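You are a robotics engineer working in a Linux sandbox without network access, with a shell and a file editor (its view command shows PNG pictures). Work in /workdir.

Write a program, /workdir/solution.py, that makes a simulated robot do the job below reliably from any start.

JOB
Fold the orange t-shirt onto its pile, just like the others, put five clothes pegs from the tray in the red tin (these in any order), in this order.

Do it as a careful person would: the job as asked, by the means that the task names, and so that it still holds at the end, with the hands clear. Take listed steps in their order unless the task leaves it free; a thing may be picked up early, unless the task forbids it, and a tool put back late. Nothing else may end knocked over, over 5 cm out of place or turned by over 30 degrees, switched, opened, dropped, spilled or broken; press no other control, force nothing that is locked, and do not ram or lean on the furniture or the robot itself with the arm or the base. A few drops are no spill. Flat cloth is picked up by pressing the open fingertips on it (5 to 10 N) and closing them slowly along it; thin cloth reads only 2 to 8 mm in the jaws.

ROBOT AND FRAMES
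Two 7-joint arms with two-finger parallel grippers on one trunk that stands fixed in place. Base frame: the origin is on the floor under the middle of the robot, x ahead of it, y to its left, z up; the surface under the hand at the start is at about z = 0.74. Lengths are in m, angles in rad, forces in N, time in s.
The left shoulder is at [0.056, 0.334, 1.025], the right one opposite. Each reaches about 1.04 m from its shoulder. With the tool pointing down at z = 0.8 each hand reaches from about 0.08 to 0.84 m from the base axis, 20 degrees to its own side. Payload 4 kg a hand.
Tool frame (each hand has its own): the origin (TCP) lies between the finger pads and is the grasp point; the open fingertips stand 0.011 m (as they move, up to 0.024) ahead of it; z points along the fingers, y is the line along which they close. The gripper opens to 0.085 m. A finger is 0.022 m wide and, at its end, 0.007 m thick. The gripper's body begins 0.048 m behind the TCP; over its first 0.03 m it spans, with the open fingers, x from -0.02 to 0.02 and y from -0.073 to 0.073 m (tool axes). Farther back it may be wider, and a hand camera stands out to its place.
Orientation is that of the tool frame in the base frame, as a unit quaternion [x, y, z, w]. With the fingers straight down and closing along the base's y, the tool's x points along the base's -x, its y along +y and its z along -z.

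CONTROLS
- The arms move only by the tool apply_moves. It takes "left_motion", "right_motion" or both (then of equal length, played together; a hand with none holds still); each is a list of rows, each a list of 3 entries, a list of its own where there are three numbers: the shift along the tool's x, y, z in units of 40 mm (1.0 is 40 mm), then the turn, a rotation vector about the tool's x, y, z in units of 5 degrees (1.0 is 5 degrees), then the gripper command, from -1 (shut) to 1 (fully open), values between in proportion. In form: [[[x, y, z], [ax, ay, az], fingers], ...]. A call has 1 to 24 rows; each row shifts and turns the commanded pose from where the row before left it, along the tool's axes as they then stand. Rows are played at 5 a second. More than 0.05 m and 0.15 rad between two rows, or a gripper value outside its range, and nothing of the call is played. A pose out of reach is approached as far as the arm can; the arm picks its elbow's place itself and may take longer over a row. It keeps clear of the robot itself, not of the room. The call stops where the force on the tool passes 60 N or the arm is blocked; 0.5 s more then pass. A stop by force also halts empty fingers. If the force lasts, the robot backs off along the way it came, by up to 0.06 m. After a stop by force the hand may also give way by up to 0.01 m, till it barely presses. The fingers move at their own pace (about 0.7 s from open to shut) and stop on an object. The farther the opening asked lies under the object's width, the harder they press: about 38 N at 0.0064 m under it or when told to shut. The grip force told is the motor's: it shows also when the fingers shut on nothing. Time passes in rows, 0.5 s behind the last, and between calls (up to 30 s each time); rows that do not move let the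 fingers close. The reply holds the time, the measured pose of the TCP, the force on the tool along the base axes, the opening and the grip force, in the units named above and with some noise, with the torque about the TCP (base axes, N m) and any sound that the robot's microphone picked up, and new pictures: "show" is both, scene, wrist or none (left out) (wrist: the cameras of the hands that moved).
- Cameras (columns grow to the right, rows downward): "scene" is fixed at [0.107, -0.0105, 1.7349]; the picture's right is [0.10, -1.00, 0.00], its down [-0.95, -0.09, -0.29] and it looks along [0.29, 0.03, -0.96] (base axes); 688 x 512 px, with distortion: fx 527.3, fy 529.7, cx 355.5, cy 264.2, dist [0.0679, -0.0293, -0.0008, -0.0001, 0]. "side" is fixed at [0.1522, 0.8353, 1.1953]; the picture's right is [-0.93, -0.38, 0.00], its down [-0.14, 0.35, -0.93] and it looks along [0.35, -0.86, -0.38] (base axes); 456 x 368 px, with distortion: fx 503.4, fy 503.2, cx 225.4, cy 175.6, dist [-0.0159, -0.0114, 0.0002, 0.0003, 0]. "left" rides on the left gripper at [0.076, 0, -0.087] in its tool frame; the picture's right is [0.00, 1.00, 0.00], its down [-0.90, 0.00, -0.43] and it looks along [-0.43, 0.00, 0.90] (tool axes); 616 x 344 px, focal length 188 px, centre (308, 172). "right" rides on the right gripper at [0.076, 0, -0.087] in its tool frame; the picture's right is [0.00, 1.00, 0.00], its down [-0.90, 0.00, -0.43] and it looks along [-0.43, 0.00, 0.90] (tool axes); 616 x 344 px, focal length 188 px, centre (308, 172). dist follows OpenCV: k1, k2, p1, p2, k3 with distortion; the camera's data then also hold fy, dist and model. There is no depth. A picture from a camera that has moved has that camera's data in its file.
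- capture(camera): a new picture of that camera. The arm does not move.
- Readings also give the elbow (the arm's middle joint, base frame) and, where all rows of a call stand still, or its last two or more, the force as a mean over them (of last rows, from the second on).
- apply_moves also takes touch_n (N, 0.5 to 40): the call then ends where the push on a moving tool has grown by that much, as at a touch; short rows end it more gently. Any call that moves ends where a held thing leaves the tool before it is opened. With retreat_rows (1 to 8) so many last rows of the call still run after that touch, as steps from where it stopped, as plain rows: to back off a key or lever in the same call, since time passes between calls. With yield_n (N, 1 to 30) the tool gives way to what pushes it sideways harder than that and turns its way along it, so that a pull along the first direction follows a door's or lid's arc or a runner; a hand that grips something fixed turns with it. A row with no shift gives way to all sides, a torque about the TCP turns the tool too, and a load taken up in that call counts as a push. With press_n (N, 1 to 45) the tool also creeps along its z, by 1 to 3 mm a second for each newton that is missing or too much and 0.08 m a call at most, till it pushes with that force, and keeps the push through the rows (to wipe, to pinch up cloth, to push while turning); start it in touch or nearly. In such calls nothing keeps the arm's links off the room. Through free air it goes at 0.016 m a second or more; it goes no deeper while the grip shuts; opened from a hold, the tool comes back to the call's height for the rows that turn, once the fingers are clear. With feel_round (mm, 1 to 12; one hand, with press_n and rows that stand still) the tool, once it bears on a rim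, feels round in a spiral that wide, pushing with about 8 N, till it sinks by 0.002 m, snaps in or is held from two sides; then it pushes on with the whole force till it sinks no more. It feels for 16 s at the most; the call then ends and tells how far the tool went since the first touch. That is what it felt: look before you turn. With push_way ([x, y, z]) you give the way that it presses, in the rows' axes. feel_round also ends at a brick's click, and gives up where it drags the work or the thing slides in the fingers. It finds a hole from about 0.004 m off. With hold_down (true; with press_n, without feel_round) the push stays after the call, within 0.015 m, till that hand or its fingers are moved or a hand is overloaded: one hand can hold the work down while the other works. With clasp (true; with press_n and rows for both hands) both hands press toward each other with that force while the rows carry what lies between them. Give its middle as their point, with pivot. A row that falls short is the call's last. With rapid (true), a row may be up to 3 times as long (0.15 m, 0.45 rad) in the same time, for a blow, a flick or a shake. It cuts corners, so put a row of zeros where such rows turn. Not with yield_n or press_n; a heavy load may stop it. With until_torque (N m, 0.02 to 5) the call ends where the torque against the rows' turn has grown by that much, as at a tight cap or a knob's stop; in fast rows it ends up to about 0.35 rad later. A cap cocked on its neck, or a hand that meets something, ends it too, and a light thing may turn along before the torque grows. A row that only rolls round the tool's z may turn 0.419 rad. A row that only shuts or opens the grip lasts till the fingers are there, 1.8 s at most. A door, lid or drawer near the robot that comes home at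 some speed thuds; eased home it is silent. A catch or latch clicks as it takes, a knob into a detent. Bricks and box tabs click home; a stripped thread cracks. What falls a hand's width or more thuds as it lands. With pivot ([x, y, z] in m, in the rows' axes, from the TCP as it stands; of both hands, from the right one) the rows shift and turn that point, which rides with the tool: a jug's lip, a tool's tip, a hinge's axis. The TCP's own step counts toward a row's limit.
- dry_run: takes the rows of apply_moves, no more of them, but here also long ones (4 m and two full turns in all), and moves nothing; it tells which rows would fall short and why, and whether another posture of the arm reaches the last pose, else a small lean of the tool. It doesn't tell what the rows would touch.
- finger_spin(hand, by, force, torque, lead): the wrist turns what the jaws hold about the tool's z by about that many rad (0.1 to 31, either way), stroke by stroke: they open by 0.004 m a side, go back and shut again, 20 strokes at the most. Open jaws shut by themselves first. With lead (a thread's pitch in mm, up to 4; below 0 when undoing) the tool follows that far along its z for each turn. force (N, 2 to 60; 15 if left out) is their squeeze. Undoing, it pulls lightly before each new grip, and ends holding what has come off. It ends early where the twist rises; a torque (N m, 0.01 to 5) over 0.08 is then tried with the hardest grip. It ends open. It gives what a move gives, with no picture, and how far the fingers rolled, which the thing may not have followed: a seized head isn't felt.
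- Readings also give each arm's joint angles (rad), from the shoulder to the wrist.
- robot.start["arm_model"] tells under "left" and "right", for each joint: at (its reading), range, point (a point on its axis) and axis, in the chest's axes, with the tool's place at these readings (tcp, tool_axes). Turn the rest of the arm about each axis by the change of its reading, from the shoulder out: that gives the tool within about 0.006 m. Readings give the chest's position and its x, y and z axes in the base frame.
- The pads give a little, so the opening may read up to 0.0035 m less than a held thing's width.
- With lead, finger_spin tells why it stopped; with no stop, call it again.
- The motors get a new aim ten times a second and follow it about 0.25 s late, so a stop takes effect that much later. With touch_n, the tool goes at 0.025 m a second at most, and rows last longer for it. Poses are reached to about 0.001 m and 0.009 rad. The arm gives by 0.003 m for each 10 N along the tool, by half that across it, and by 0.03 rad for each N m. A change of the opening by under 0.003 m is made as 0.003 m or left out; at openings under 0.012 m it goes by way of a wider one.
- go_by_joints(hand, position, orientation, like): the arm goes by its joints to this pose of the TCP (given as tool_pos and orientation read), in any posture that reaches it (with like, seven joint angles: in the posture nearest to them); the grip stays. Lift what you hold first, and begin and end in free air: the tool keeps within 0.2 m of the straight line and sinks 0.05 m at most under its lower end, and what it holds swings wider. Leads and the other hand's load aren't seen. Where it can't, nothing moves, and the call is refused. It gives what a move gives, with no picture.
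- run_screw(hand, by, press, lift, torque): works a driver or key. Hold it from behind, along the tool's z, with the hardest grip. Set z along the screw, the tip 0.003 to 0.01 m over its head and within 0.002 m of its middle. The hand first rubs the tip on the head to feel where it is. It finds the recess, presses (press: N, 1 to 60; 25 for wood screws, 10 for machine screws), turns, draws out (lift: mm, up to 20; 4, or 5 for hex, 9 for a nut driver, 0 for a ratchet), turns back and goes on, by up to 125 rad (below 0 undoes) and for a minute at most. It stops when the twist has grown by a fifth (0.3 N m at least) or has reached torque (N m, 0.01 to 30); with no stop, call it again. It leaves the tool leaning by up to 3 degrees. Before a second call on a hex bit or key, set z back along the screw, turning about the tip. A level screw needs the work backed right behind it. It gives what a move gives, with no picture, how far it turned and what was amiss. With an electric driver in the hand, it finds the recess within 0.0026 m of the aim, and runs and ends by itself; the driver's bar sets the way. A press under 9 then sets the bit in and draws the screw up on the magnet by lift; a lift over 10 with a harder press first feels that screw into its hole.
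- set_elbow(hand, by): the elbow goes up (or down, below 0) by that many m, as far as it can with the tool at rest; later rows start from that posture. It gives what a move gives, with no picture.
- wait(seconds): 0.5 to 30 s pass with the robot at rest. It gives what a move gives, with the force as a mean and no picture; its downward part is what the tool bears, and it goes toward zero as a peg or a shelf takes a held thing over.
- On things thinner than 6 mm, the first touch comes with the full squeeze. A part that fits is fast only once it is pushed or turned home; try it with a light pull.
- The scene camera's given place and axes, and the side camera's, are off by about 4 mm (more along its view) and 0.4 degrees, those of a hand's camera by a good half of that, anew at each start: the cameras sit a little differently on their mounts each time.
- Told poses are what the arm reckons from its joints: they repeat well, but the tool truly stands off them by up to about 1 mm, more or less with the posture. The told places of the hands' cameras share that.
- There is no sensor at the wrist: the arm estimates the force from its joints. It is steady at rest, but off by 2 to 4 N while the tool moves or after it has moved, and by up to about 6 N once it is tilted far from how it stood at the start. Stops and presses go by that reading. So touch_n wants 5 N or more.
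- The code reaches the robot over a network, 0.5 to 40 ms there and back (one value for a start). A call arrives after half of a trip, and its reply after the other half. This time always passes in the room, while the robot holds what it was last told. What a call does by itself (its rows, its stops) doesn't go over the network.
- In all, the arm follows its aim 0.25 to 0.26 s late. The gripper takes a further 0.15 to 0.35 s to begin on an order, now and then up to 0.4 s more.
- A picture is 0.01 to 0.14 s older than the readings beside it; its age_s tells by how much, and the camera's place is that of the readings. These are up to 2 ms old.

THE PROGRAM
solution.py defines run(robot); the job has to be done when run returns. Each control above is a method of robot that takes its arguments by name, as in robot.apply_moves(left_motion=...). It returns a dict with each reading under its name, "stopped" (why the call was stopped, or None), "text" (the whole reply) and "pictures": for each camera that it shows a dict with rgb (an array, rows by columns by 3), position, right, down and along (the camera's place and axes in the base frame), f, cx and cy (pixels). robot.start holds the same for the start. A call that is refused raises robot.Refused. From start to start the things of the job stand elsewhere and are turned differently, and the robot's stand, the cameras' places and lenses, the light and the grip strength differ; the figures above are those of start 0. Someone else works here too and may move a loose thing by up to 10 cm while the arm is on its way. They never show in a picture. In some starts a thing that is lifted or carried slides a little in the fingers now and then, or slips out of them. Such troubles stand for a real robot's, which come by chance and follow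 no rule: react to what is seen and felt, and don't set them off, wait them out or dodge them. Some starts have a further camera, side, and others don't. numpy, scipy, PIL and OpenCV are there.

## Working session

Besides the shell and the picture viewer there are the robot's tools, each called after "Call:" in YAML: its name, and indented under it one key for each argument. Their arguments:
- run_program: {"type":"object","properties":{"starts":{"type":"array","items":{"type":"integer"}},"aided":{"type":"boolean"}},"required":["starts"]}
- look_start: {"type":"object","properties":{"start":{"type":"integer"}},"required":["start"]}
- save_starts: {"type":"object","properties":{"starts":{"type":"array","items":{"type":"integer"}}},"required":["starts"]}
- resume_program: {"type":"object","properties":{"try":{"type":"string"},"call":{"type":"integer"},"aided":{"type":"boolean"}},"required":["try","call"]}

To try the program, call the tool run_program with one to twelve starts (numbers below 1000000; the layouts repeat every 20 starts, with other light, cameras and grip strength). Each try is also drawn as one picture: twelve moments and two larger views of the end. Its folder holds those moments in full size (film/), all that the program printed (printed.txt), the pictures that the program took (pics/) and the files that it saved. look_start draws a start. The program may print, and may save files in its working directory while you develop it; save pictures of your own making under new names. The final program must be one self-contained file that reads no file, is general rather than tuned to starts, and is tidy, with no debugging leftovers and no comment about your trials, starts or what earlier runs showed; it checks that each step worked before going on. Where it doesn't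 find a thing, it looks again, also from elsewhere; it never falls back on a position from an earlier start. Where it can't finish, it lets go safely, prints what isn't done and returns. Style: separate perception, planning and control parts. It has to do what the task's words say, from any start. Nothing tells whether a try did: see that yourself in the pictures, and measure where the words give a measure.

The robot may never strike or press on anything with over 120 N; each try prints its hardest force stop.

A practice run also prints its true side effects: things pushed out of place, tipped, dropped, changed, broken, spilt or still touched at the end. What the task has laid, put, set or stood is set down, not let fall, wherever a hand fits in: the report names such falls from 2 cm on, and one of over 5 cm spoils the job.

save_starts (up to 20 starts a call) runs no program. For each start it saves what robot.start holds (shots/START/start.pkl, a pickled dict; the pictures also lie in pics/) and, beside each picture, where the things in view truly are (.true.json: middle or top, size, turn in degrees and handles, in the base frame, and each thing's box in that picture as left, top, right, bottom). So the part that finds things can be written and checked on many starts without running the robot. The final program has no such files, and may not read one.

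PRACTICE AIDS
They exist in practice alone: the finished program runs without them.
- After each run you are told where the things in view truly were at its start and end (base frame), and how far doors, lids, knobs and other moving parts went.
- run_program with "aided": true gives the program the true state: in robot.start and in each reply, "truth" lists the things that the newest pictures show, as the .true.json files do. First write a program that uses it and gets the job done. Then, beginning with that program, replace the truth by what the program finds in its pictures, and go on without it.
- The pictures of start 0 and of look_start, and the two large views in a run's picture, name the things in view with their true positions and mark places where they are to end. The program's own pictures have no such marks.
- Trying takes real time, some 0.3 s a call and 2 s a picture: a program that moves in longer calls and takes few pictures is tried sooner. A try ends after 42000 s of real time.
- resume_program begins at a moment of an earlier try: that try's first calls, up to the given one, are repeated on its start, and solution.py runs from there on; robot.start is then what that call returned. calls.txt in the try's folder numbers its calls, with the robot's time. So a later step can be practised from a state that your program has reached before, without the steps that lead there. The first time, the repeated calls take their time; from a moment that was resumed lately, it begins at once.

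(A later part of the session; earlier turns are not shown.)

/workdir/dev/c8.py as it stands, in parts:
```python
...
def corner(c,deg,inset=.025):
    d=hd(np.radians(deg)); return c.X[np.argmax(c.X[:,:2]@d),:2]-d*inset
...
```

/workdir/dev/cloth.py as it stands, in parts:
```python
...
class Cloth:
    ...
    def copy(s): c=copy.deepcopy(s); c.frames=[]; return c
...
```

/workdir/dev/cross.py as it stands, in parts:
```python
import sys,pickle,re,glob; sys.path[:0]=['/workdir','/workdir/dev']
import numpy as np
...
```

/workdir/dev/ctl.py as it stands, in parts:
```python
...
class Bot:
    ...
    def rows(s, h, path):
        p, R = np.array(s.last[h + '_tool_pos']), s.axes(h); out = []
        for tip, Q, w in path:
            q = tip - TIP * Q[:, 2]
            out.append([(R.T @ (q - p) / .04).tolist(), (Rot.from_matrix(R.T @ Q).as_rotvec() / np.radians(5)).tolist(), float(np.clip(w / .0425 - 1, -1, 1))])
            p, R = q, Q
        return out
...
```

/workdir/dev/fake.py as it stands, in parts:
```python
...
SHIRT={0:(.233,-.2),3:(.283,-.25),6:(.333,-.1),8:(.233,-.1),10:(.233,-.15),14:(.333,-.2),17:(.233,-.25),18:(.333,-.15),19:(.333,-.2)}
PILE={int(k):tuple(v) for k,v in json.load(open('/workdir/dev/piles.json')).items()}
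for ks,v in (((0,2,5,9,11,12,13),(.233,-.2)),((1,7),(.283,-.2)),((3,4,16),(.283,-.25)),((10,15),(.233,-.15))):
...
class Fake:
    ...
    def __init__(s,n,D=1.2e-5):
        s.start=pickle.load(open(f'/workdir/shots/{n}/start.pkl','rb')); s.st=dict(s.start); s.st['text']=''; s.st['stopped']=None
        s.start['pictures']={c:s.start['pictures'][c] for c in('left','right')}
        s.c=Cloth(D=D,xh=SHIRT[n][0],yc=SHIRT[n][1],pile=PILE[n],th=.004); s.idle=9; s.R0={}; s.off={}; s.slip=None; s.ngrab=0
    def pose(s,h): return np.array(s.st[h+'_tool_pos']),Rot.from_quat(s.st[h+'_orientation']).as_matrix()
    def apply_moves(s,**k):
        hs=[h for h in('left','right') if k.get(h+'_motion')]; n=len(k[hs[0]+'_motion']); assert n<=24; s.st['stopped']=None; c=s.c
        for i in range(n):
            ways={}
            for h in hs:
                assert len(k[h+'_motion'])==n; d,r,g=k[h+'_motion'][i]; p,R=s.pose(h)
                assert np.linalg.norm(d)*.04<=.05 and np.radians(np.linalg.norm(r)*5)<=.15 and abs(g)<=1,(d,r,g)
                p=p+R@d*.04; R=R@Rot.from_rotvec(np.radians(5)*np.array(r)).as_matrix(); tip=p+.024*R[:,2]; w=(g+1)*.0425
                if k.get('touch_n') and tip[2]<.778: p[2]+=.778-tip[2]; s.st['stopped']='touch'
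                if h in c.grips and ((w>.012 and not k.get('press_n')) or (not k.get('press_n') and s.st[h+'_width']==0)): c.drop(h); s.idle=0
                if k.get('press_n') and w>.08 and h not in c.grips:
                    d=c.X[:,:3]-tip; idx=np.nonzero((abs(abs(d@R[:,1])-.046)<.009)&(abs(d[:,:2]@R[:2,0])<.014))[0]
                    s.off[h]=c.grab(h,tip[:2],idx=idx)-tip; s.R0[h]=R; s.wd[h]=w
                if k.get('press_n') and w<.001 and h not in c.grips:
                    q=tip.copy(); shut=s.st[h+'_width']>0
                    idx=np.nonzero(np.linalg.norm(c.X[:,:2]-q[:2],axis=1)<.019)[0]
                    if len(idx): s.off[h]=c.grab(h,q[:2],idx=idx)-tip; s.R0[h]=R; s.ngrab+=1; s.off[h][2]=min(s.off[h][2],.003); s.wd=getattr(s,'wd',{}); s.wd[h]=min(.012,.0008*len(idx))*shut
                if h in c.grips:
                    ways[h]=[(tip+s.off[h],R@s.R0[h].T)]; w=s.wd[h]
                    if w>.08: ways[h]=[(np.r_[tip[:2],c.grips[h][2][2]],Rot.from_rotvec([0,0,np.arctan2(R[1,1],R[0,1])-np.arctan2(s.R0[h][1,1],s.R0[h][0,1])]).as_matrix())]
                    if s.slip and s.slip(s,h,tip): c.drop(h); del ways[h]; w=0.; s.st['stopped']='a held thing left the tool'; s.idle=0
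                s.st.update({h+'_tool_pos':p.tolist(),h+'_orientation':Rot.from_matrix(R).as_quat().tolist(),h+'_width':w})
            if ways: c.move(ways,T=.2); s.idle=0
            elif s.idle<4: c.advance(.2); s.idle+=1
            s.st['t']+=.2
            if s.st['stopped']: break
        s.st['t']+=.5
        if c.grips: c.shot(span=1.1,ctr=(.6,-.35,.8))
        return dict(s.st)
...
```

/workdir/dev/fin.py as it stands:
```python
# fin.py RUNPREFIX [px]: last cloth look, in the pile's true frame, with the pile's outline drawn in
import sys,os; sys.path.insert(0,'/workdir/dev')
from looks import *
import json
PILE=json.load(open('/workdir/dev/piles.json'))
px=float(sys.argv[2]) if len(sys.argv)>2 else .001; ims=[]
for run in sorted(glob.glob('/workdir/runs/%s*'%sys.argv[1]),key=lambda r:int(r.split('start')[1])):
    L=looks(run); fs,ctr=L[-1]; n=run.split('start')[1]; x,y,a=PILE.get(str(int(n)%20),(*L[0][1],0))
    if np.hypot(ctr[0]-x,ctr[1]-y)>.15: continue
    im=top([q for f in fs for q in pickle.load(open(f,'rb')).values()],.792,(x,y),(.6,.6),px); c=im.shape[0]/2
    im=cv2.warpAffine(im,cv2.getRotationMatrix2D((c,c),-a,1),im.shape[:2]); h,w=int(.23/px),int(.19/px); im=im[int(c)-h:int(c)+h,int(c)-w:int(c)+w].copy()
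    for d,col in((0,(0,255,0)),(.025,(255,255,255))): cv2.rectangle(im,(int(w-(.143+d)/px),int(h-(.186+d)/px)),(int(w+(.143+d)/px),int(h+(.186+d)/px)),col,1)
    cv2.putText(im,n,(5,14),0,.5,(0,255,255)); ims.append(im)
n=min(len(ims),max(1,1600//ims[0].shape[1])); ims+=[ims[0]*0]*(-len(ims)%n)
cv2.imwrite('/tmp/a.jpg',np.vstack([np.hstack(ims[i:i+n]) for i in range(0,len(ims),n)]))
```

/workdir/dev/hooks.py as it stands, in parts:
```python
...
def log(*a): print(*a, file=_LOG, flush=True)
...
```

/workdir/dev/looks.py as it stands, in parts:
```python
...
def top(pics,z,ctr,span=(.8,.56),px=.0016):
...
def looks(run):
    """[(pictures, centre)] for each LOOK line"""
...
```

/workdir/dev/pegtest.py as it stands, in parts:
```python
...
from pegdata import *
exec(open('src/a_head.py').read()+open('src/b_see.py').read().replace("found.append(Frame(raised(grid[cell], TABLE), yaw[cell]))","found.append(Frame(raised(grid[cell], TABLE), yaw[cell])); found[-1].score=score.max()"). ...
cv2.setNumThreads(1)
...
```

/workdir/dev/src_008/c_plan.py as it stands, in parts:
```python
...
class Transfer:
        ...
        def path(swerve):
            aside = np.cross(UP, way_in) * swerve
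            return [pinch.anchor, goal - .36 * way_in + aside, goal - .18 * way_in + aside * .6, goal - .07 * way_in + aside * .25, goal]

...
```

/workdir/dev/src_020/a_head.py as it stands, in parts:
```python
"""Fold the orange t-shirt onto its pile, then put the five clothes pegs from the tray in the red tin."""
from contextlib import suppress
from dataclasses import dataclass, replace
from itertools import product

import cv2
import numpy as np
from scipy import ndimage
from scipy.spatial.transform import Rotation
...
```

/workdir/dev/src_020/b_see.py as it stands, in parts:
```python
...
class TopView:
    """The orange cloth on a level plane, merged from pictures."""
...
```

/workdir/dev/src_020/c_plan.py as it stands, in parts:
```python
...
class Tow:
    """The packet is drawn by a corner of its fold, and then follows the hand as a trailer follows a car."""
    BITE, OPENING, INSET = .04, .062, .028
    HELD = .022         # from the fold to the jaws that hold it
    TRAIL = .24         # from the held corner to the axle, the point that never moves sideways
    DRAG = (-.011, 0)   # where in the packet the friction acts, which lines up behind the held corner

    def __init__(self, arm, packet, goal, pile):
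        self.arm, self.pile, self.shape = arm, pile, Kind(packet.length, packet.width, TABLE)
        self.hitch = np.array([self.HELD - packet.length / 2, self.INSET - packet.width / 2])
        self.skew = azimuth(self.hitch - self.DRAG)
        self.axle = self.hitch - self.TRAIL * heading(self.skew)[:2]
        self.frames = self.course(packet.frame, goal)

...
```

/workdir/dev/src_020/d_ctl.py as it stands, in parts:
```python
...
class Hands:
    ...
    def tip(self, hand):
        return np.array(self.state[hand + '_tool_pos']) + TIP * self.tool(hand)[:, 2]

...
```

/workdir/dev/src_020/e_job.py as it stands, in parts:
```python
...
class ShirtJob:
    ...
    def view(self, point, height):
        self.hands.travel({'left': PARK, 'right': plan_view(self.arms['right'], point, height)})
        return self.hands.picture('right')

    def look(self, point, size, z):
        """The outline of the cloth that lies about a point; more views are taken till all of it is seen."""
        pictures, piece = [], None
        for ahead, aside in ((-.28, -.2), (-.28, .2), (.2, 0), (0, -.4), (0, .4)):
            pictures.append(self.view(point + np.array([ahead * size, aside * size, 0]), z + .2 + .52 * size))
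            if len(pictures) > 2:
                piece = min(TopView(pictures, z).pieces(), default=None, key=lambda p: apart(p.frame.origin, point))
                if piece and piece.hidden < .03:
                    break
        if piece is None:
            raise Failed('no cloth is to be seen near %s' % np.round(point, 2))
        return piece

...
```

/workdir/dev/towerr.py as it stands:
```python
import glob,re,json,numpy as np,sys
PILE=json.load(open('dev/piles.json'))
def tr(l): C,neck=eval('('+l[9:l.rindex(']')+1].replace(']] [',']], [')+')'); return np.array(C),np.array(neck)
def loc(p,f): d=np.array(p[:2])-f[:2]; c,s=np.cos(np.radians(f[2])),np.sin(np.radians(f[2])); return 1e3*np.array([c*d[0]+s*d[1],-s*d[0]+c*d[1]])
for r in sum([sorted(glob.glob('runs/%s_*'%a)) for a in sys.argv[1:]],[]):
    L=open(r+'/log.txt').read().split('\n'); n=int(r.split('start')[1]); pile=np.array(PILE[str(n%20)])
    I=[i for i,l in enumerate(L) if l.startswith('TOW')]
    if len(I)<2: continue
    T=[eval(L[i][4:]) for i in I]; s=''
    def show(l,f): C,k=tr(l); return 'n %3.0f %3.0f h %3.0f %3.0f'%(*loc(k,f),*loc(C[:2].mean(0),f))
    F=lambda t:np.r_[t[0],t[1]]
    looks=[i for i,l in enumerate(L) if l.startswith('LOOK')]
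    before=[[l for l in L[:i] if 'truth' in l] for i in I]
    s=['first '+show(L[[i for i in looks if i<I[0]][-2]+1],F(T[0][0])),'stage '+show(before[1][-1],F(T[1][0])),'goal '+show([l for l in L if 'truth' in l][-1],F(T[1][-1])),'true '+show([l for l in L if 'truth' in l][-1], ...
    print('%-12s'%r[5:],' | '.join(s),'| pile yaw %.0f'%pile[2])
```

Call:
run_program:
  starts: [106,107,108,115]
  aided: true

```text
start 106: the program ran to its end; ended at 372 s after 250 calls; force stops 0; side effects: none; picture: runs/020_start106/film.png
truly, at the start (base frame, m): orange t-shirt middle [0.7, -0.1, 0.742], its own corners (two of the hem, then the upper outer ends) [[0.333, -0.349, 0.742], [0.333, 0.149, 0.742], [0.882, 0.262, 0.741], [0.882, -0.462, 0.741]], the middle of its top edge [1.013, -0.1, 0.742], 100% lying open; clothes peg middle [0.556, 0.224, 0.752], turned -97.0 degrees; peg tin top [0.387, 0.238, 0.744], turned -99.0 degrees; clothes peg middle [0.596, 0.221, 0.752], turned -91.0 degrees; clothes peg middle [0.516, 0.226, 0.752], turned -90.0 degrees; clothes peg middle [0.676, 0.217, 0.752], turned -96.0 degrees; clothes peg middle [0.636, 0.219, 0.752], turned -88.0 degrees; tray middle [0.596, 0.221, 0.748], turned -93.0 degrees; red tin middle [0.387, 0.238, 0.762], turned -99.0 degrees
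truly, at the end (base frame, m): orange t-shirt middle [0.54, -0.601, 0.793], its own corners (two of the hem, then the upper outer ends) [[0.619, -0.477, 0.793], [0.649, -0.669, 0.789], [0.588, -0.542, 0.804], [0.521, -0.57, 0.792]], the middle of its top edge [0.732, -0.56, 0.781], 29% lying open; clothes peg middle [0.358, 0.242, 0.752], turned -100.0 degrees; peg tin top [0.389, 0.237, 0.744], turned -99.0 degrees; clothes peg middle [0.389, 0.22, 0.768], turned -9.0 degrees; clothes peg middle [0.422, 0.231, 0.752], turned -98.0 degrees; clothes peg middle [0.389, 0.234, 0.752], turned -98.0 degrees; clothes peg middle [0.398, 0.256, 0.768], turned -9.0 degrees; red tin middle [0.389, 0.237, 0.762], turned -99.0 degrees; tray middle [0.601, 0.221, 0.748], turned -93.0 degrees; folded orange t-shirt middle [0.561, -0.604, 0.769], turned -75.0 degrees; folded orange t-shirt middle [0.557, -0.611, 0.75], turned -78.0 degrees

start 107: the program ran to its end; ended at 348 s after 221 calls; force stops 0; side effects: none; picture: runs/020_start107/film.png
truly, at the start (base frame, m): orange t-shirt middle [0.65, -0.2, 0.742], its own corners (two of the hem, then the upper outer ends) [[0.283, -0.449, 0.742], [0.283, 0.049, 0.742], [0.832, 0.162, 0.741], [0.832, -0.562, 0.741]], the middle of its top edge [0.963, -0.2, 0.742], 100% lying open; clothes peg middle [0.629, 0.166, 0.752], turned -99.0 degrees; peg tin top [0.341, 0.159, 0.744], turned -105.0 degrees; clothes peg middle [0.469, 0.183, 0.752], turned -93.0 degrees; clothes peg middle [0.509, 0.178, 0.752], turned -100.0 degrees; clothes peg middle [0.549, 0.174, 0.752], turned -94.0 degrees; clothes peg middle [0.589, 0.17, 0.752], turned -91.0 degrees; tray middle [0.549, 0.174, 0.748],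 turned -96.0 degrees; red tin middle [0.341, 0.159, 0.762], turned -105.0 degrees
truly, at the end (base frame, m): orange t-shirt middle [0.456, -0.663, 0.792], its own corners (two of the hem, then the upper outer ends) [[0.563, -0.579, 0.794], [0.568, -0.67, 0.79], [0.51, -0.606, 0.791], [0.426, -0.61, 0.802]], the middle of its top edge [0.643, -0.657, 0.781], 28% lying open; clothes peg middle [0.308, 0.165, 0.752], turned -104.0 degrees; peg tin top [0.341, 0.159, 0.744], turned -105.0 degrees; clothes peg middle [0.372, 0.145, 0.752], turned -106.0 degrees; clothes peg middle [0.34, 0.152, 0.752], turned -105.0 degrees; clothes peg middle [0.341, 0.14, 0.768], turned -15.0 degrees; clothes peg middle [0.348, 0.175, 0.768], turned -16.0 degrees; folded orange t-shirt middle [0.48, -0.661, 0.769], turned -79.0 degrees; tray middle [0.549, 0.174, 0.748], turned -96.0 degrees; folded orange t-shirt middle [0.475, -0.668, 0.75], turned -82.0 degrees; red tin middle [0.341, 0.159, 0.762], turned -105.0 degrees

start 108: the program ran to its end; ended at 321 s after 219 calls; force stops 0; side effects: none; picture: runs/020_start108/film.png
truly, at the start (base frame, m): orange t-shirt middle [0.6, -0.1, 0.742], its own corners (two of the hem, then the upper outer ends) [[0.233, -0.349, 0.742], [0.233, 0.149, 0.742], [0.782, 0.262, 0.741], [0.783, -0.462, 0.741]], the middle of its top edge [0.913, -0.1, 0.742], 100% lying open; clothes peg middle [0.609, 0.311, 0.752], turned -82.0 degrees; peg tin top [0.291, 0.273, 0.744], turned -106.0 degrees; clothes peg middle [0.491, 0.288, 0.752], turned -83.0 degrees; clothes peg middle [0.57, 0.303, 0.752], turned -74.0 degrees; clothes peg middle [0.452, 0.28, 0.752], turned -76.0 degrees; clothes peg middle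 [0.531, 0.295, 0.752], turned -77.0 degrees; tray middle [0.531, 0.295, 0.748], turned -79.0 degrees; red tin middle [0.291, 0.273, 0.762], turned -106.0 degrees
truly, at the end (base frame, m): orange t-shirt middle [0.424, -0.534, 0.792], its own corners (two of the hem, then the upper outer ends) [[0.529, -0.462, 0.793], [0.522, -0.619, 0.795], [0.433, -0.543, 0.784], [0.434, -0.478, 0.784]], the middle of its top edge [0.615, -0.547, 0.781], 29% lying open; clothes peg middle [0.264, 0.279, 0.752], turned -107.0 degrees; peg tin top [0.295, 0.272, 0.744], turned -106.0 degrees; clothes peg middle [0.329, 0.256, 0.752], turned -105.0 degrees; clothes peg middle [0.293, 0.268, 0.752], turned -105.0 degrees; clothes peg middle [0.299, 0.251, 0.768], turned -15.0 degrees; clothes peg middle [0.304, 0.289, 0.768], turned -15.0 degrees; tray middle [0.531, 0.295, 0.748], turned -79.0 degrees; folded orange t-shirt middle [0.446, -0.543, 0.769], turned -87.0 degrees; red tin middle [0.295, 0.272, 0.762], turned -106.0 degrees; folded orange t-shirt middle [0.441, -0.549, 0.75], turned -90.0 degrees

start 115: the program ran to its end; ended at 326 s after 215 calls; force stops 0; side effects: none; picture: runs/020_start115/film.png
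truly, at the start (base frame, m): orange t-shirt middle [0.6, -0.15, 0.742], its own corners (two of the hem, then the upper outer ends) [[0.233, -0.399, 0.742], [0.233, 0.099, 0.742], [0.782, 0.212, 0.741], [0.782, -0.512, 0.741]], the middle of its top edge [0.913, -0.15, 0.742], 100% lying open; clothes peg middle [0.602, 0.236, 0.752], turned -93.0 degrees; peg tin top [0.303, 0.204, 0.744], turned -114.0 degrees; clothes peg middle [0.482, 0.236, 0.752], turned -94.0 degrees; clothes peg middle [0.562, 0.236, 0.752], turned -85.0 degrees; clothes peg middle [0.522, 0.236, 0.752], turned -88.0 degrees; clothes peg middle [0.442, 0.236, 0.752], turned -87.0 degrees; tray middle [0.522, 0.236, 0.748], turned -90.0 degrees; red tin middle [0.303, 0.204, 0.762], turned -114.0 degrees
truly, at the end (base frame, m): orange t-shirt middle [0.489, -0.652, 0.792], its own corners (two of the hem, then the upper outer ends) [[0.596, -0.569, 0.797], [0.606, -0.688, 0.79], [0.517, -0.631, 0.784], [0.453, -0.562, 0.792]], the middle of its top edge [0.678, -0.645, 0.781], 29% lying open; clothes peg middle [0.27, 0.21, 0.752], turned -113.0 degrees; peg tin top [0.303, 0.204, 0.744], turned -114.0 degrees; clothes peg middle [0.332, 0.184, 0.752], turned -116.0 degrees; clothes peg middle [0.3, 0.197, 0.752], turned -113.0 degrees; clothes peg middle [0.303, 0.182, 0.768], turned -24.0 degrees; clothes peg middle [0.317, 0.216, 0.768], turned -24.0 degrees; tray middle [0.521, 0.236, 0.748], turned -90.0 degrees; folded orange t-shirt middle [0.504, -0.659, 0.769], turned -80.0 degrees; folded orange t-shirt middle [0.5, -0.665, 0.75], turned -83.0 degrees; red tin middle [0.303, 0.204, 0.762], turned -114.0 degrees
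```

```bash
cd /workdir; python3 dev/towerr.py 020; grep -c "out of reach" runs/020_*/log.txt; grep -c MISS runs/020_*/log.txt; cat runs/020_*/printed.txt; python3 - <<'E'
import glob,re
for r in sorted(glob.glob('runs/020_*')):
    L=open(r+'/log.txt').read().split('\n')
    i=[k for k,l in enumerate(L) if l.startswith('fold_across')][0]
    P=[k for k in range(i) if L[k].startswith('pinch')][-2]
    V=[k for k in range(P) if L[k].startswith('view')][-1]
    q=lambda l:re.findall(r'g=\d+ q=(\[.*?\])',l)
    print(r[5:],'joints',sum('JOINTS' in l for l in L),'pinches',sum(l.startswith('pinch') for l in L)//2,'real',re.findall(r'real=(\d+)',' '.join(L))[-1])
    print('   view ',*q(L[V])); print('   pinch',*q(L[P])); print('   end  ',*q(L[i]), 'MISS' in L[i])
E
python3 dev/fin.py 020 .00095
```

```text
020_start106 first n 183  15 h  80  11 | stage n 176   5 h  74   4 | goal n 178  -2 h  80   9 | true n 177  -2 h  79  11 | pile yaw 15
020_start107 first n 176 -12 h  85  15 | stage n 171  -7 h  86  25 | goal n 165 -22 h  94  24 | true n 161 -27 h  91  20 | pile yaw 11
020_start108 first n 144 -21 h  79 -17 | stage n 173 -18 h  76 -12 | goal n 171  -7 h  82   3 | true n 169 -13 h  80  -2 | pile yaw 3
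020_start115 first n 177   5 h  87   8 | stage n 173  -2 h  87  13 | goal n 172 -15 h  99  15 | true n 174 -16 h 101  13 | pile yaw 10
runs/020_start106/log.txt:6
runs/020_start107/log.txt:0
runs/020_start108/log.txt:6
runs/020_start115/log.txt:6
runs/020_start106/log.txt:1
runs/020_start107/log.txt:0
runs/020_start108/log.txt:1
runs/020_start115/log.txt:1
020_start106 joints 4 pinches 5 real 5249
   view  [-0.7, 0.1, -1.1, 1.7, 0.1, 1.2, 0.2] [0.3, 0.8, -0.7, 0.5, 1.0, 1.2, -0.6]
   pinch [0.1, 1.6, -1.1, 0.3, 0.5, 0.7, 0.8] [-0.1, 1.6, -1.3, 0.2, 0.7, 0.9, 0.9]
   end   [0.7, 0.6, -0.2, 2.4, 0.0, -0.2, 0.9] [-1.3, 1.6, -1.2, 2.4, 1.1, 0.5, 1.2] False
020_start107 joints 6 pinches 5 real 4917
   view  [-0.6, 0.1, -0.9, 1.7, 0.0, 1.2, 0.2] [0.1, 0.7, -0.7, 0.5, 0.7, 1.6, -0.3]
   pinch [0.2, 1.6, -1.0, 0.3, 0.6, 0.5, 0.6] [-0.2, 1.6, -1.0, 0.1, 0.6, 1.2, 1.0]
   end   [0.8, 0.7, -0.1, 2.3, 0.4, -0.5, 0.5] [-1.6, 1.4, -1.2, 2.3, 0.8, 0.6, 1.6] False
020_start108 joints 5 pinches 5 real 4811
   view  [-0.7, 0.1, -1.1, 1.7, 0.1, 1.2, 0.2] [0.2, 0.7, -0.8, 0.5, 0.8, 1.7, -0.6]
   pinch [0.2, 1.5, -0.8, 0.3, 0.6, 0.9, 0.5] [-0.1, 1.5, -1.0, 0.3, 0.8, 1.2, 0.7]
   end   [1.3, 0.5, 0.2, 2.4, 0.3, -0.1, 0.3] [-1.4, 1.6, -1.2, 2.4, 0.9, 0.6, 1.3] False
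020_start115 joints 5 pinches 5 real 4679
   view  [-0.7, 0.1, -1.0, 1.7, 0.1, 1.2, 0.2] [0.2, 0.7, -0.5, 0.6, 0.6, 1.6, -0.5]
   pinch [0.2, 1.5, -0.8, 0.4, 0.6, 0.8, 0.4] [-0.1, 1.5, -0.8, 0.2, 0.5, 1.2, 0.8]
   end   [1.1, 0.6, 0.0, 2.4, 0.2, -0.3, 0.5] [-1.6, 1.5, -1.1, 2.4, 0.7, 0.6, 1.8] False
```

View /tmp/a.jpg

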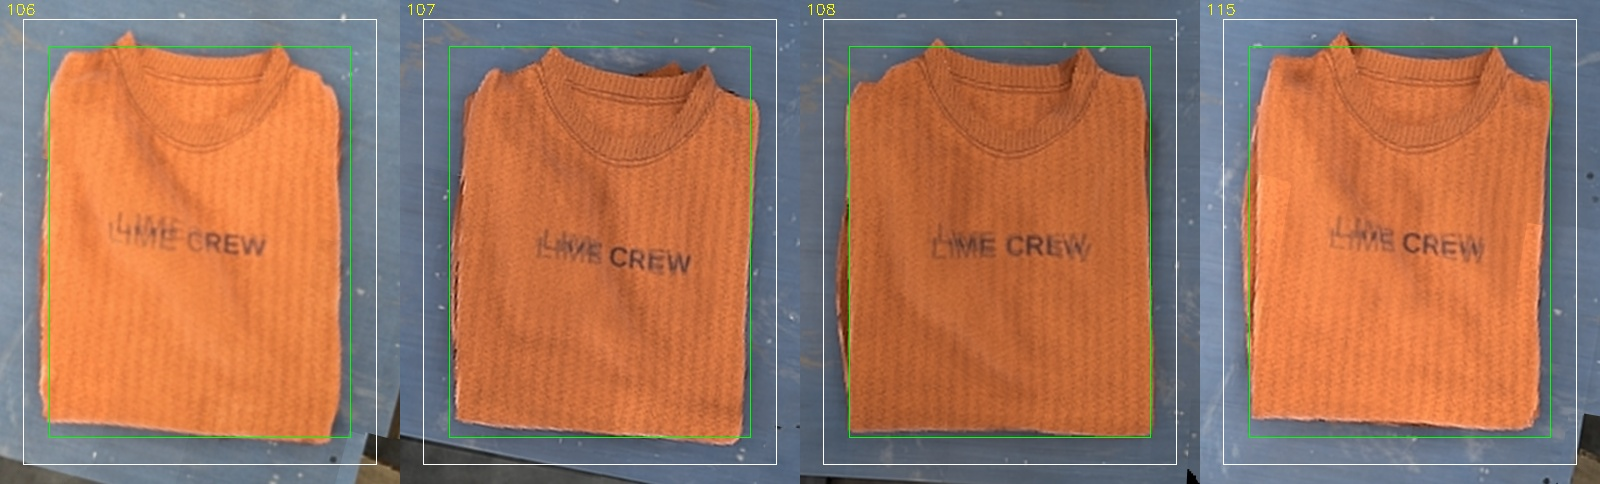

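```bash
cd /workdir; for n in 106 108 115; do grep -B3 -A2 "MISS" runs/020_start$n/log.txt | cut -c1-330; echo; done; grep -h "LOOK\|TOW" runs/020_start107/log.txt runs/020_start115/log.txt | cut -c1-200
cat > /tmp/fin2.py <<'E'
import sys,os; sys.path.insert(0,'/workdir/dev')
from looks import *
import json
PILE=json.load(open('/workdir/dev/piles.json')); px=.00095; rows=[[],[]]
for run in sorted(glob.glob('/workdir/runs/020*')):
  L=looks(run); n=run.split('start')[1]; x,y,a=PILE[str(int(n)%20)]
  for row,k,z in((0,-3,.775),(1,-1,.79)):
    im=top([q for f in L[k][0] for q in pickle.load(open(f,'rb')).values()],z,(x,y),(.6,.6),px); c=im.shape[0]/2
    im=cv2.warpAffine(im,cv2.getRotationMatrix2D((c,c),-a,1),im.shape[:2]); h,w=int(.23/px),int(.19/px); im=im[int(c)-h:int(c)+h,int(c)-w:int(c)+w].copy()
    for d,col in((0,(0,255,0)),): cv2.rectangle(im,(int(w-(.143+d)/px),int(h-(.186+d)/px)),(int(w+(.143+d)/px),int(h+(.186+d)/px)),col,1)
    cv2.putText(im,n,(5,14),0,.5,(0,255,255)); rows[row].append(im)
cv2.imwrite('/tmp/a.jpg',np.vstack([np.hstack(r) for r in rows]))
E
python3 /tmp/fin2.py
```

```text
     ! right hand out of reach, approached as far as the arm can: row 1 (row 1: joint 4 at its end (1 is at the shoulder); short by 0.011 m and 0.105 rad) | stopped= None
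     ! right hand out of reach, approached as far as the arm can: row 1 (row 1: joint 4 at its end (1 is at the shoulder); short by 0.01 m and 0.087 rad) | stopped= None
     ! right hand out of reach, approached as far as the arm can: row 1 (row 1: joint 4 at its end (1 is at the shoulder); short by 0.01 m and 0.087 rad) | stopped= None
view         t=144.4 real=2401 | l [0.359, 0.111, 0.943] MISS 0.165 q=[0.18, 0.035, -0.382, 2.182, -0.122, 0.6, 0.761] F=[-0.6, 0.1, 0.0] w=0.0851 g=0 q=[0.2, 0.0, -0.4, 2.2, -0.1, 0.6, 0.8] | r [0.351, -0.223, 0.902] MISS 0.140 q=[-1.491, 1.061, -1.583, 2.529, 0.909, 0.319, 0.522] F=[-2.8, 0.4, 0.2] w=0.0851 g=0 q=[-1.5, 1.1, -
     JOINTS right t=149.8 [0.4, -0.1, -0.3, 2.0, 0.3, 0.9, -0.9] [0.4, -0.1, -0.3, 2.0, 0.3, 0.9, -0.9] None
view         t=151.5 real=2434 | l [0.42, 0.221, 1.051] F=[-1.1, 2.7, -1.5] w=0.0851 g=0 q=[0.0, 0.0, -0.2, 1.7, -0.0, 1.2, 0.3] | r [0.397, -0.006, 1.02] F=[0.2, 0.3, -0.7] w=0.0851 g=0 q=[0.6, 0.2, -0.5, 1.7, 0.6, 1.1, -1.3]

     ! right hand out of reach, approached as far as the arm can: row 1 (row 1: joint 4 at its end (1 is at the shoulder); short by 0.01 m and 0.087 rad) | stopped= None
     ! right hand out of reach, approached as far as the arm can: row 1 (row 1: joint 4 at its end (1 is at the shoulder); short by 0.01 m and 0.07 rad) | stopped= None
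     ! right hand out of reach, approached as far as the arm can: row 1 (row 1: joint 4 at its end (1 is at the shoulder); short by 0.009 m and 0.07 rad) | stopped= None
view         t=125.0 real=2219 | l [0.317, 0.092, 0.944] MISS 0.196 q=[0.93, -0.007, 0.166, 2.194, 0.035, 0.668, 0.433] F=[1.1, 0.2, 0.9] w=0.0851 g=0 q=[0.9, -0.0, 0.2, 2.2, 0.0, 0.7, 0.4] | r [0.299, -0.25, 0.901] MISS 0.141 q=[-1.703, 1.059, -1.595, 2.532, 0.489, 0.48, 0.915] F=[-0.5, 0.2, 1.3] w=0.0851 g=0 q=[-1.7, 1.1, -1.6
     JOINTS right t=131.7 [0.3, -0.2, -0.4, 2.2, 0.2, 0.9, -0.8] [0.2, -0.2, -0.4, 2.2, 0.2, 0.9, -0.8] None
view         t=134.2 real=2249 | l [0.419, 0.22, 1.05] F=[-0.5, -0.4, -0.2] w=0.0851 g=0 q=[0.7, 0.0, 0.4, 1.8, -0.1, 1.2, 0.3] | r [0.333, -0.03, 1.02] F=[-1.2, -1.2, -0.3] w=0.0851 g=0 q=[0.4, 0.2, -0.8, 1.9, 0.6, 1.1, -1.5]

     ! right hand out of reach, approached as far as the arm can: row 1 (row 1: joint 4 at its end (1 is at the shoulder); short by 0.007 m and 0.07 rad) | stopped= None
     ! right hand out of reach, approached as far as the arm can: row 1 (row 1: joint 4 at its end (1 is at the shoulder); short by 0.014 m and 0.122 rad) | stopped= None
     ! right hand out of reach, approached as far as the arm can: row 1 (row 1: joint 4 at its end (1 is at the shoulder); short by 0.013 m and 0.105 rad) | stopped= None
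view         t=130.1 real=2202 | l [0.326, 0.079, 0.948] MISS 0.197 q=[0.38, -0.003, -0.312, 2.206, -0.11, 0.585, 0.576] F=[-0.1, -2.1, -0.3] w=0.0847 g=0 q=[0.4, -0.0, -0.3, 2.2, -0.1, 0.6, 0.6] | r [0.295, -0.289, 0.909] MISS 0.134 q=[-1.936, 1.016, -1.592, 2.531, 0.314, 0.527, 1.276] F=[0.9, 0.6, 0.4] w=0.0847 g=0 q=[-1.9, 1.
     JOINTS right t=136.6 [0.2, -0.3, -0.3, 2.2, 0.1, 0.9, -0.6] [0.2, -0.3, -0.3, 2.2, 0.1, 0.9, -0.6] None
view         t=139.1 real=2237 | l [0.42, 0.219, 1.05] F=[-0.5, -2.1, 0.6] w=0.0847 g=0 q=[0.2, 0.0, -0.1, 1.8, -0.0, 1.2, 0.3] | r [0.334, -0.072, 1.019] F=[1.0, 1.6, 0.5] w=0.0847 g=0 q=[0.2, 0.0, -0.9, 2.0, 0.5, 1.0, -1.3]

LOOK mid [ 0.477 -0.664] yaw 9.9 0.361 x 0.286 flanks 0.137 -0.138 area 0.0946 hidden 0.00
LOOK mid [ 0.635 -0.202] yaw -0.1 0.698 x 0.752 flanks 0.248 -0.247 area 0.3651 hidden 0.00
LOOK mid [ 0.633 -0.319] yaw -0.8 0.694 x 0.506 flanks 0.250 -0.131 area 0.2697 hidden 0.00
LOOK mid [ 0.631 -0.205] yaw -0.3 0.695 x 0.276 flanks 0.135 -0.133 area 0.1793 hidden 0.00
LOOK mid [ 0.61  -0.205] yaw -0.2 0.697 x 0.272 flanks 0.133 -0.131 area 0.1784 hidden 0.00
LOOK mid [ 0.44  -0.198] yaw 1.8 0.371 x 0.282 flanks 0.139 -0.137 area 0.0950 hidden 0.00
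LOOK mid [ 0.477 -0.664] yaw 10.0 0.360 x 0.284 flanks 0.138 -0.137 area 0.0945 hidden 0.00
TOW [([0.441, -0.197], 182), ([0.573, -0.141], 161), ([0.673, -0.159], 130), ([0.719, -0.223], 92), ([0.716, -0.292], 58)]
LOOK mid [ 0.719 -0.299] yaw -33.4 0.278 x 0.368 flanks 0.170 -0.181 area 0.0943 hidden 0.00
TOW [([0.719, -0.3], 57), ([0.681, -0.429], 34), ([0.594, -0.548], 14), ([0.477, -0.664], 10)]
LOOK mid [ 0.478 -0.664] yaw 8.0 0.368 x 0.286 flanks 0.140 -0.141 area 0.0966 hidden 0.00
LOOK mid [ 0.504 -0.66 ] yaw 9.4 0.363 x 0.289 flanks 0.139 -0.139 area 0.0959 hidden 0.00
LOOK mid [ 0.586 -0.15 ] yaw 0.3 0.701 x 0.754 flanks 0.250 -0.247 area 0.3672 hidden 0.00
LOOK mid [ 0.585 -0.263] yaw -0.7 0.696 x 0.510 flanks 0.252 -0.132 area 0.2726 hidden 0.00
LOOK mid [ 0.583 -0.148] yaw -0.3 0.699 x 0.275 flanks 0.135 -0.136 area 0.1815 hidden 0.00
LOOK mid [ 0.412 -0.147] yaw 0.2 0.376 x 0.283 flanks 0.139 -0.137 area 0.0967 hidden 0.00
LOOK mid [ 0.506 -0.66 ] yaw 9.7 0.363 x 0.286 flanks 0.139 -0.139 area 0.0958 hidden 0.00
TOW [([0.416, -0.147], 180), ([0.548, -0.099], 159), ([0.662, -0.115], 131), ([0.733, -0.181], 98), ([0.749, -0.27], 64), ([0.746, -0.289], 58)]
LOOK mid [ 0.76  -0.288] yaw -34.5 0.284 x 0.371 flanks 0.173 -0.183 area 0.0973 hidden 0.00
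TOW [([0.759, -0.291], 56), ([0.722, -0.418], 33), ([0.635, -0.533], 13), ([0.506, -0.66], 10), ([0.506, -0.66], 10)]
LOOK mid [ 0.513 -0.653] yaw 8.2 0.373 x 0.292 flanks 0.139 -0.142 area 0.0986 hidden 0.00
```

View /tmp/a.jpg

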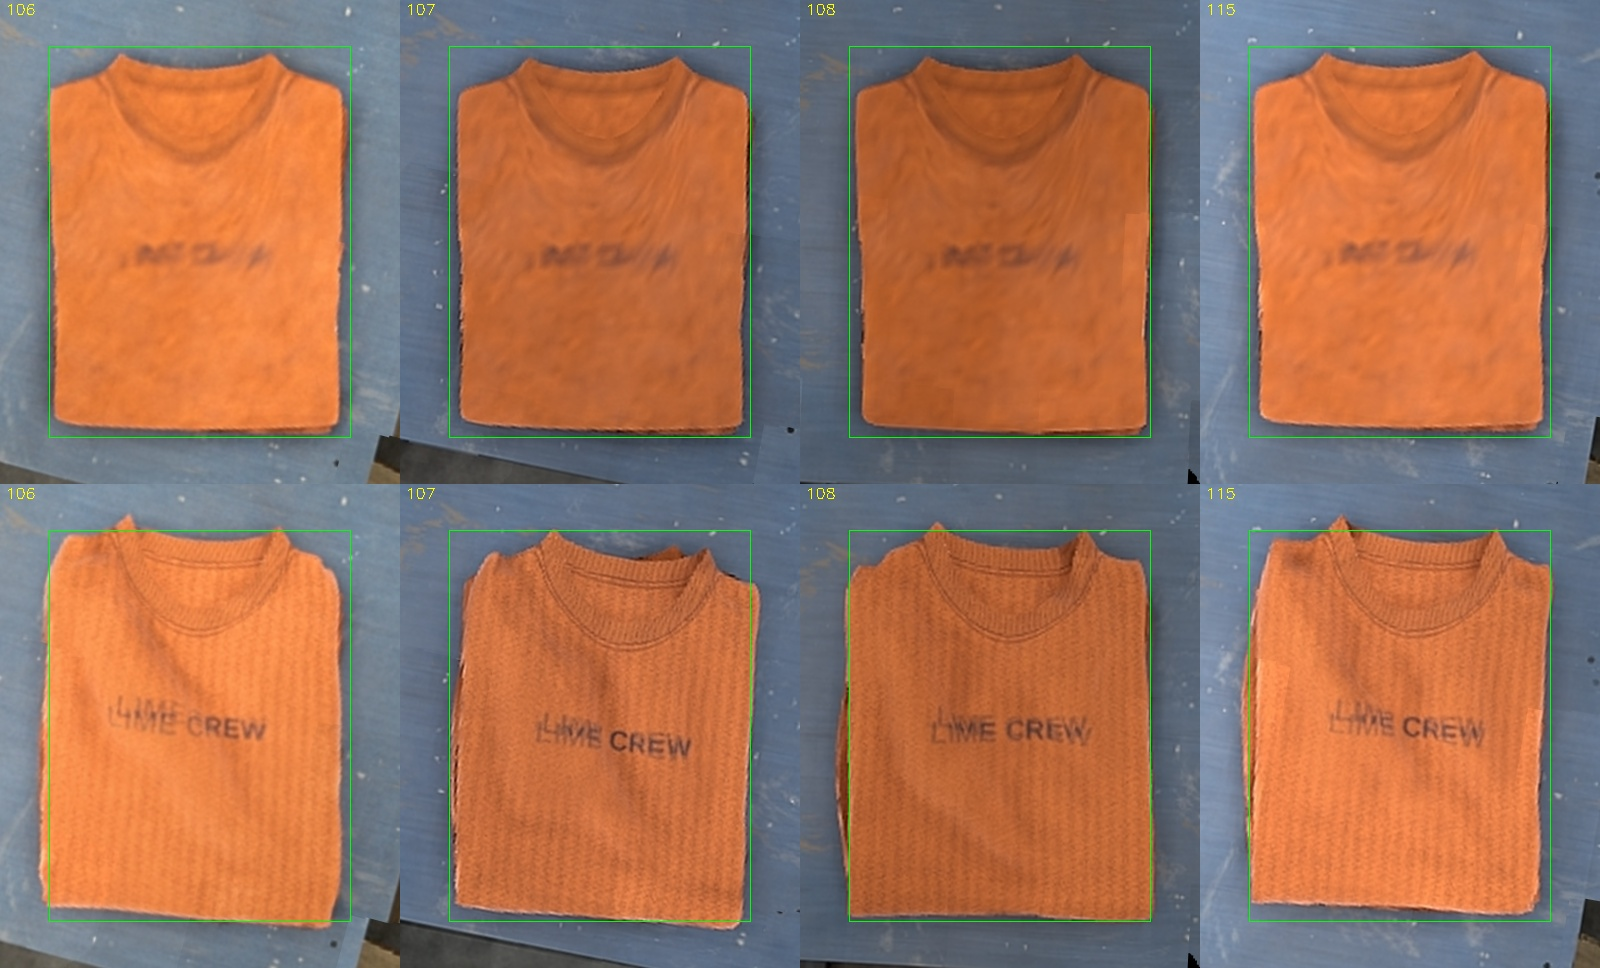

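```bash
cd /workdir; python3 - <<'E'
p='src/e_job.py'; s=open(p).read()
old=s[s.index('    def look(self, point, size, z):'):s.index('                piece = min(TopView(pictures, z)')]
new='''    def look(self, point, size, z):
        """The outline of the cloth that lies about a point; more views are taken till all of it is seen.

        The round of views begins and ends on the far side, where the arm is clear of its joints' limits.
        """
        pictures, piece = [], None
        for ahead, aside in ((.2, -.1), (-.28, -.2), (-.28, .2), (.2, 0), (0, -.4), (0, .4)):
            pictures.append(self.view(point + np.array([ahead * size, aside * size, 0]), z + .2 + .52 * size))
            if len(pictures) > 3:
'''
s=s.replace(old,new); open(p,'w').write(s)
p='src/c_plan.py'; s=open(p).read(); s=s.replace('DRAG = (-.011, 0)','DRAG = (-.014, 0)'); open(p,'w').write(s)
p='dev/fake.py'; s=open(p).read()
s=s.replace("                if k.get('touch_n') and tip[2]<.778:","""                dd=np.linalg.norm(tip-.3335*R[:,2]-[.06,.33 if h=='left' else -.33,1.025])
                if dd<.27 or dd>.728: print(s.n,h,'t=%.0f d=%.3f'%(s.st['t'],dd),tip.round(2),sys._getframe(2).f_code.co_name)
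                if k.get('touch_n') and tip[2]<.778:""").replace("s.idle=9; s.R0={}","s.n=n; s.idle=9; s.R0={}")
open(p,'w').write(s)
E
dev/build.sh; time python3 dev/fake.py 8 6 10 0 17 19 2>&1 | tail -50
```

```text
8 right t=89 d=0.257 [ 0.42 -0.2   0.94] travel
Not done: the t-shirt stands 3 cm over the edge of its pile.
Not done: put the pegs in the tin (the red tin was not found).
6 right t=92 d=0.730 [ 0.96 -0.21  0.78] pinch
6 right t=92 d=0.731 [ 0.96 -0.21  0.75] pinch
6 right t=93 d=0.731 [ 0.96 -0.21  0.75] pinch
6 right t=93 d=0.731 [ 0.96 -0.21  0.75] pinch
6 right t=93 d=0.731 [ 0.96 -0.21  0.75] pinch
6 right t=93 d=0.729 [ 0.96 -0.21  0.75] pinch
Not done: put the pegs in the tin (the red tin was not found).
10 right t=37 d=0.730 [ 0.76 -0.19  0.86] lift_off
10 right t=73 d=0.733 [ 0.88 -0.27  0.77] pinch
10 right t=73 d=0.731 [ 0.88 -0.27  0.75] pinch
10 right t=74 d=0.731 [ 0.88 -0.27  0.75] pinch
10 right t=74 d=0.731 [ 0.88 -0.27  0.75] pinch
10 right t=75 d=0.731 [ 0.88 -0.27  0.75] pinch
10 right t=75 d=0.729 [ 0.88 -0.27  0.75] pinch
10 right t=89 d=0.263 [ 0.37 -0.28  0.91] travel
10 right t=89 d=0.259 [ 0.38 -0.27  0.92] travel
10 right t=89 d=0.259 [ 0.4  -0.26  0.93] travel
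10 right t=90 d=0.266 [ 0.41 -0.25  0.94] travel
Not done: put the pegs in the tin (the red tin was not found).
0 right t=37 d=0.729 [ 0.76 -0.24  0.86] lift_off
0 right t=74 d=0.735 [ 0.89 -0.31  0.78] pinch
0 right t=74 d=0.733 [ 0.89 -0.31  0.75] pinch
0 right t=75 d=0.733 [ 0.89 -0.31  0.75] pinch
0 right t=75 d=0.733 [ 0.89 -0.31  0.75] pinch
0 right t=75 d=0.733 [ 0.89 -0.31  0.75] pinch
0 right t=76 d=0.731 [ 0.89 -0.31  0.75] pinch
0 right t=76 d=0.729 [ 0.88 -0.31  0.75] pinch
Not done: the t-shirt stands 3 cm over the edge of its pile.
Not done: put the pegs in the tin (the red tin was not found).
17 right t=62 d=0.729 [ 0.76 -0.21  0.88] lift_off
17 right t=75 d=0.729 [ 0.88 -0.37  0.81] pinch
17 right t=75 d=0.736 [ 0.89 -0.35  0.78] pinch
17 right t=76 d=0.735 [ 0.89 -0.35  0.75] pinch
17 right t=76 d=0.735 [ 0.89 -0.35  0.75] pinch
17 right t=77 d=0.735 [ 0.89 -0.35  0.75] pinch
17 right t=77 d=0.735 [ 0.89 -0.35  0.75] pinch
17 right t=77 d=0.732 [ 0.89 -0.35  0.75] pinch
17 right t=77 d=0.730 [ 0.89 -0.35  0.75] pinch
Not done: put the pegs in the tin (the red tin was not found).
19 right t=92 d=0.733 [ 0.93 -0.31  0.78] pinch
19 right t=92 d=0.733 [ 0.93 -0.31  0.75] pinch
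19 right t=93 d=0.733 [ 0.93 -0.31  0.75] pinch
19 right t=93 d=0.733 [ 0.93 -0.31  0.75] pinch
19 right t=93 d=0.733 [ 0.93 -0.31  0.75] pinch
19 right t=93 d=0.731 [ 0.93 -0.31  0.75] pinch
19 right t=94 d=0.729 [ 0.93 -0.31  0.75] pinch
Not done: put the pegs in the tin (the red tin was not found).
real	3m14.332s
user	6m5.699s
sys	0m2.163s
```

```bash
cd /workdir; python3 - <<'E'
p='src/c_plan.py'; s=open(p).read(); s=s.replace('DRAG = (-.014, 0)','DRAG = (-.013, 0)'); open(p,'w').write(s)
p='src/a_head.py'; s=open(p).read()
old='"""Fold the orange t-shirt onto its pile, then put the five clothes pegs from the tray in the red tin."""\n'
new='''"""Fold the orange t-shirt onto its pile, then put the five clothes pegs from the tray in the red tin.

Both sides of the shirt are folded in to the pile's width, the collar end is laid over the hem to the pile's length,
and the packet is drawn onto the pile by one corner. Everything is found in the hand cameras' pictures, and looked at
again after each step. The parts: geometry, perception (pictures to outlines and places), planning (outlines and
places to waypoints), control (waypoints to robot calls) and the job itself.
"""
'''
if old in s: s=s.replace(old,new)
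open(p,'w').write(s)
E
dev/build.sh; rm -rf dev/src_021; cp -r src dev/src_021; cp solution.py dev/solution_021.py; python3 - <<'E'
import ast,re
s=open('/workdir/solution.py').read(); t=ast.parse(s)
names=[n.name for n in ast.walk(t) if isinstance(n,(ast.FunctionDef,ast.ClassDef))]+[a.asname or a.name for n in ast.walk(t) if isinstance(n,(ast.Import,ast.ImportFrom)) for a in n.names]+re.findall(r'^\s*([A-Z_]{2,}) =',s,re.M)
print('unused:',[n for n in set(names) if len(re.findall(r'\b'+n+r'\b',s))<2])
print('lines',s.count('\n'),'longest',max(map(len,s.split('\n'))))
print([l for l in s.split('\n') if re.search(r'truth|open\(|pickle|print\(|debug|trial',l)])
E
grep -n "DRAG\|\.2, -\.1" solution.py; head -12 solution.py; python3 dev/fake.py 3 1 2>&1 | grep -v "d=0.7"
```

```text
unused: []
lines 978 longest 124
["            print('Not done: the t-shirt stands %.0f cm over the edge of its pile.' % (100 * overhang))", "        print('Not done: %s (%s).' % (' and '.join(left_to_do), reason))"]
513:    DRAG = (-.013, 0)   # where in the packet the friction acts, which lines up behind the held corner
518:        self.skew = azimuth(self.hitch - self.DRAG)
772:        for ahead, aside in ((.2, -.1), (-.28, -.2), (-.28, .2), (.2, 0), (0, -.4), (0, .4)):
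"""Fold the orange t-shirt onto its pile, then put the five clothes pegs from the tray in the red tin.

Both sides of the shirt are folded in to the pile's width, the collar end is laid over the hem to the pile's length,
and the packet is drawn onto the pile by one corner. Everything is found in the hand cameras' pictures, and looked at
again after each step. The parts: geometry, perception (pictures to outlines and places), planning (outlines and
places to waypoints), control (waypoints to robot calls) and the job itself.
"""
from contextlib import suppress
from dataclasses import dataclass, replace
from itertools import product

import cv2
Not done: put the pegs in the tin (the red tin was not found).
Not done: put the pegs in the tin (the red tin was not found).
```

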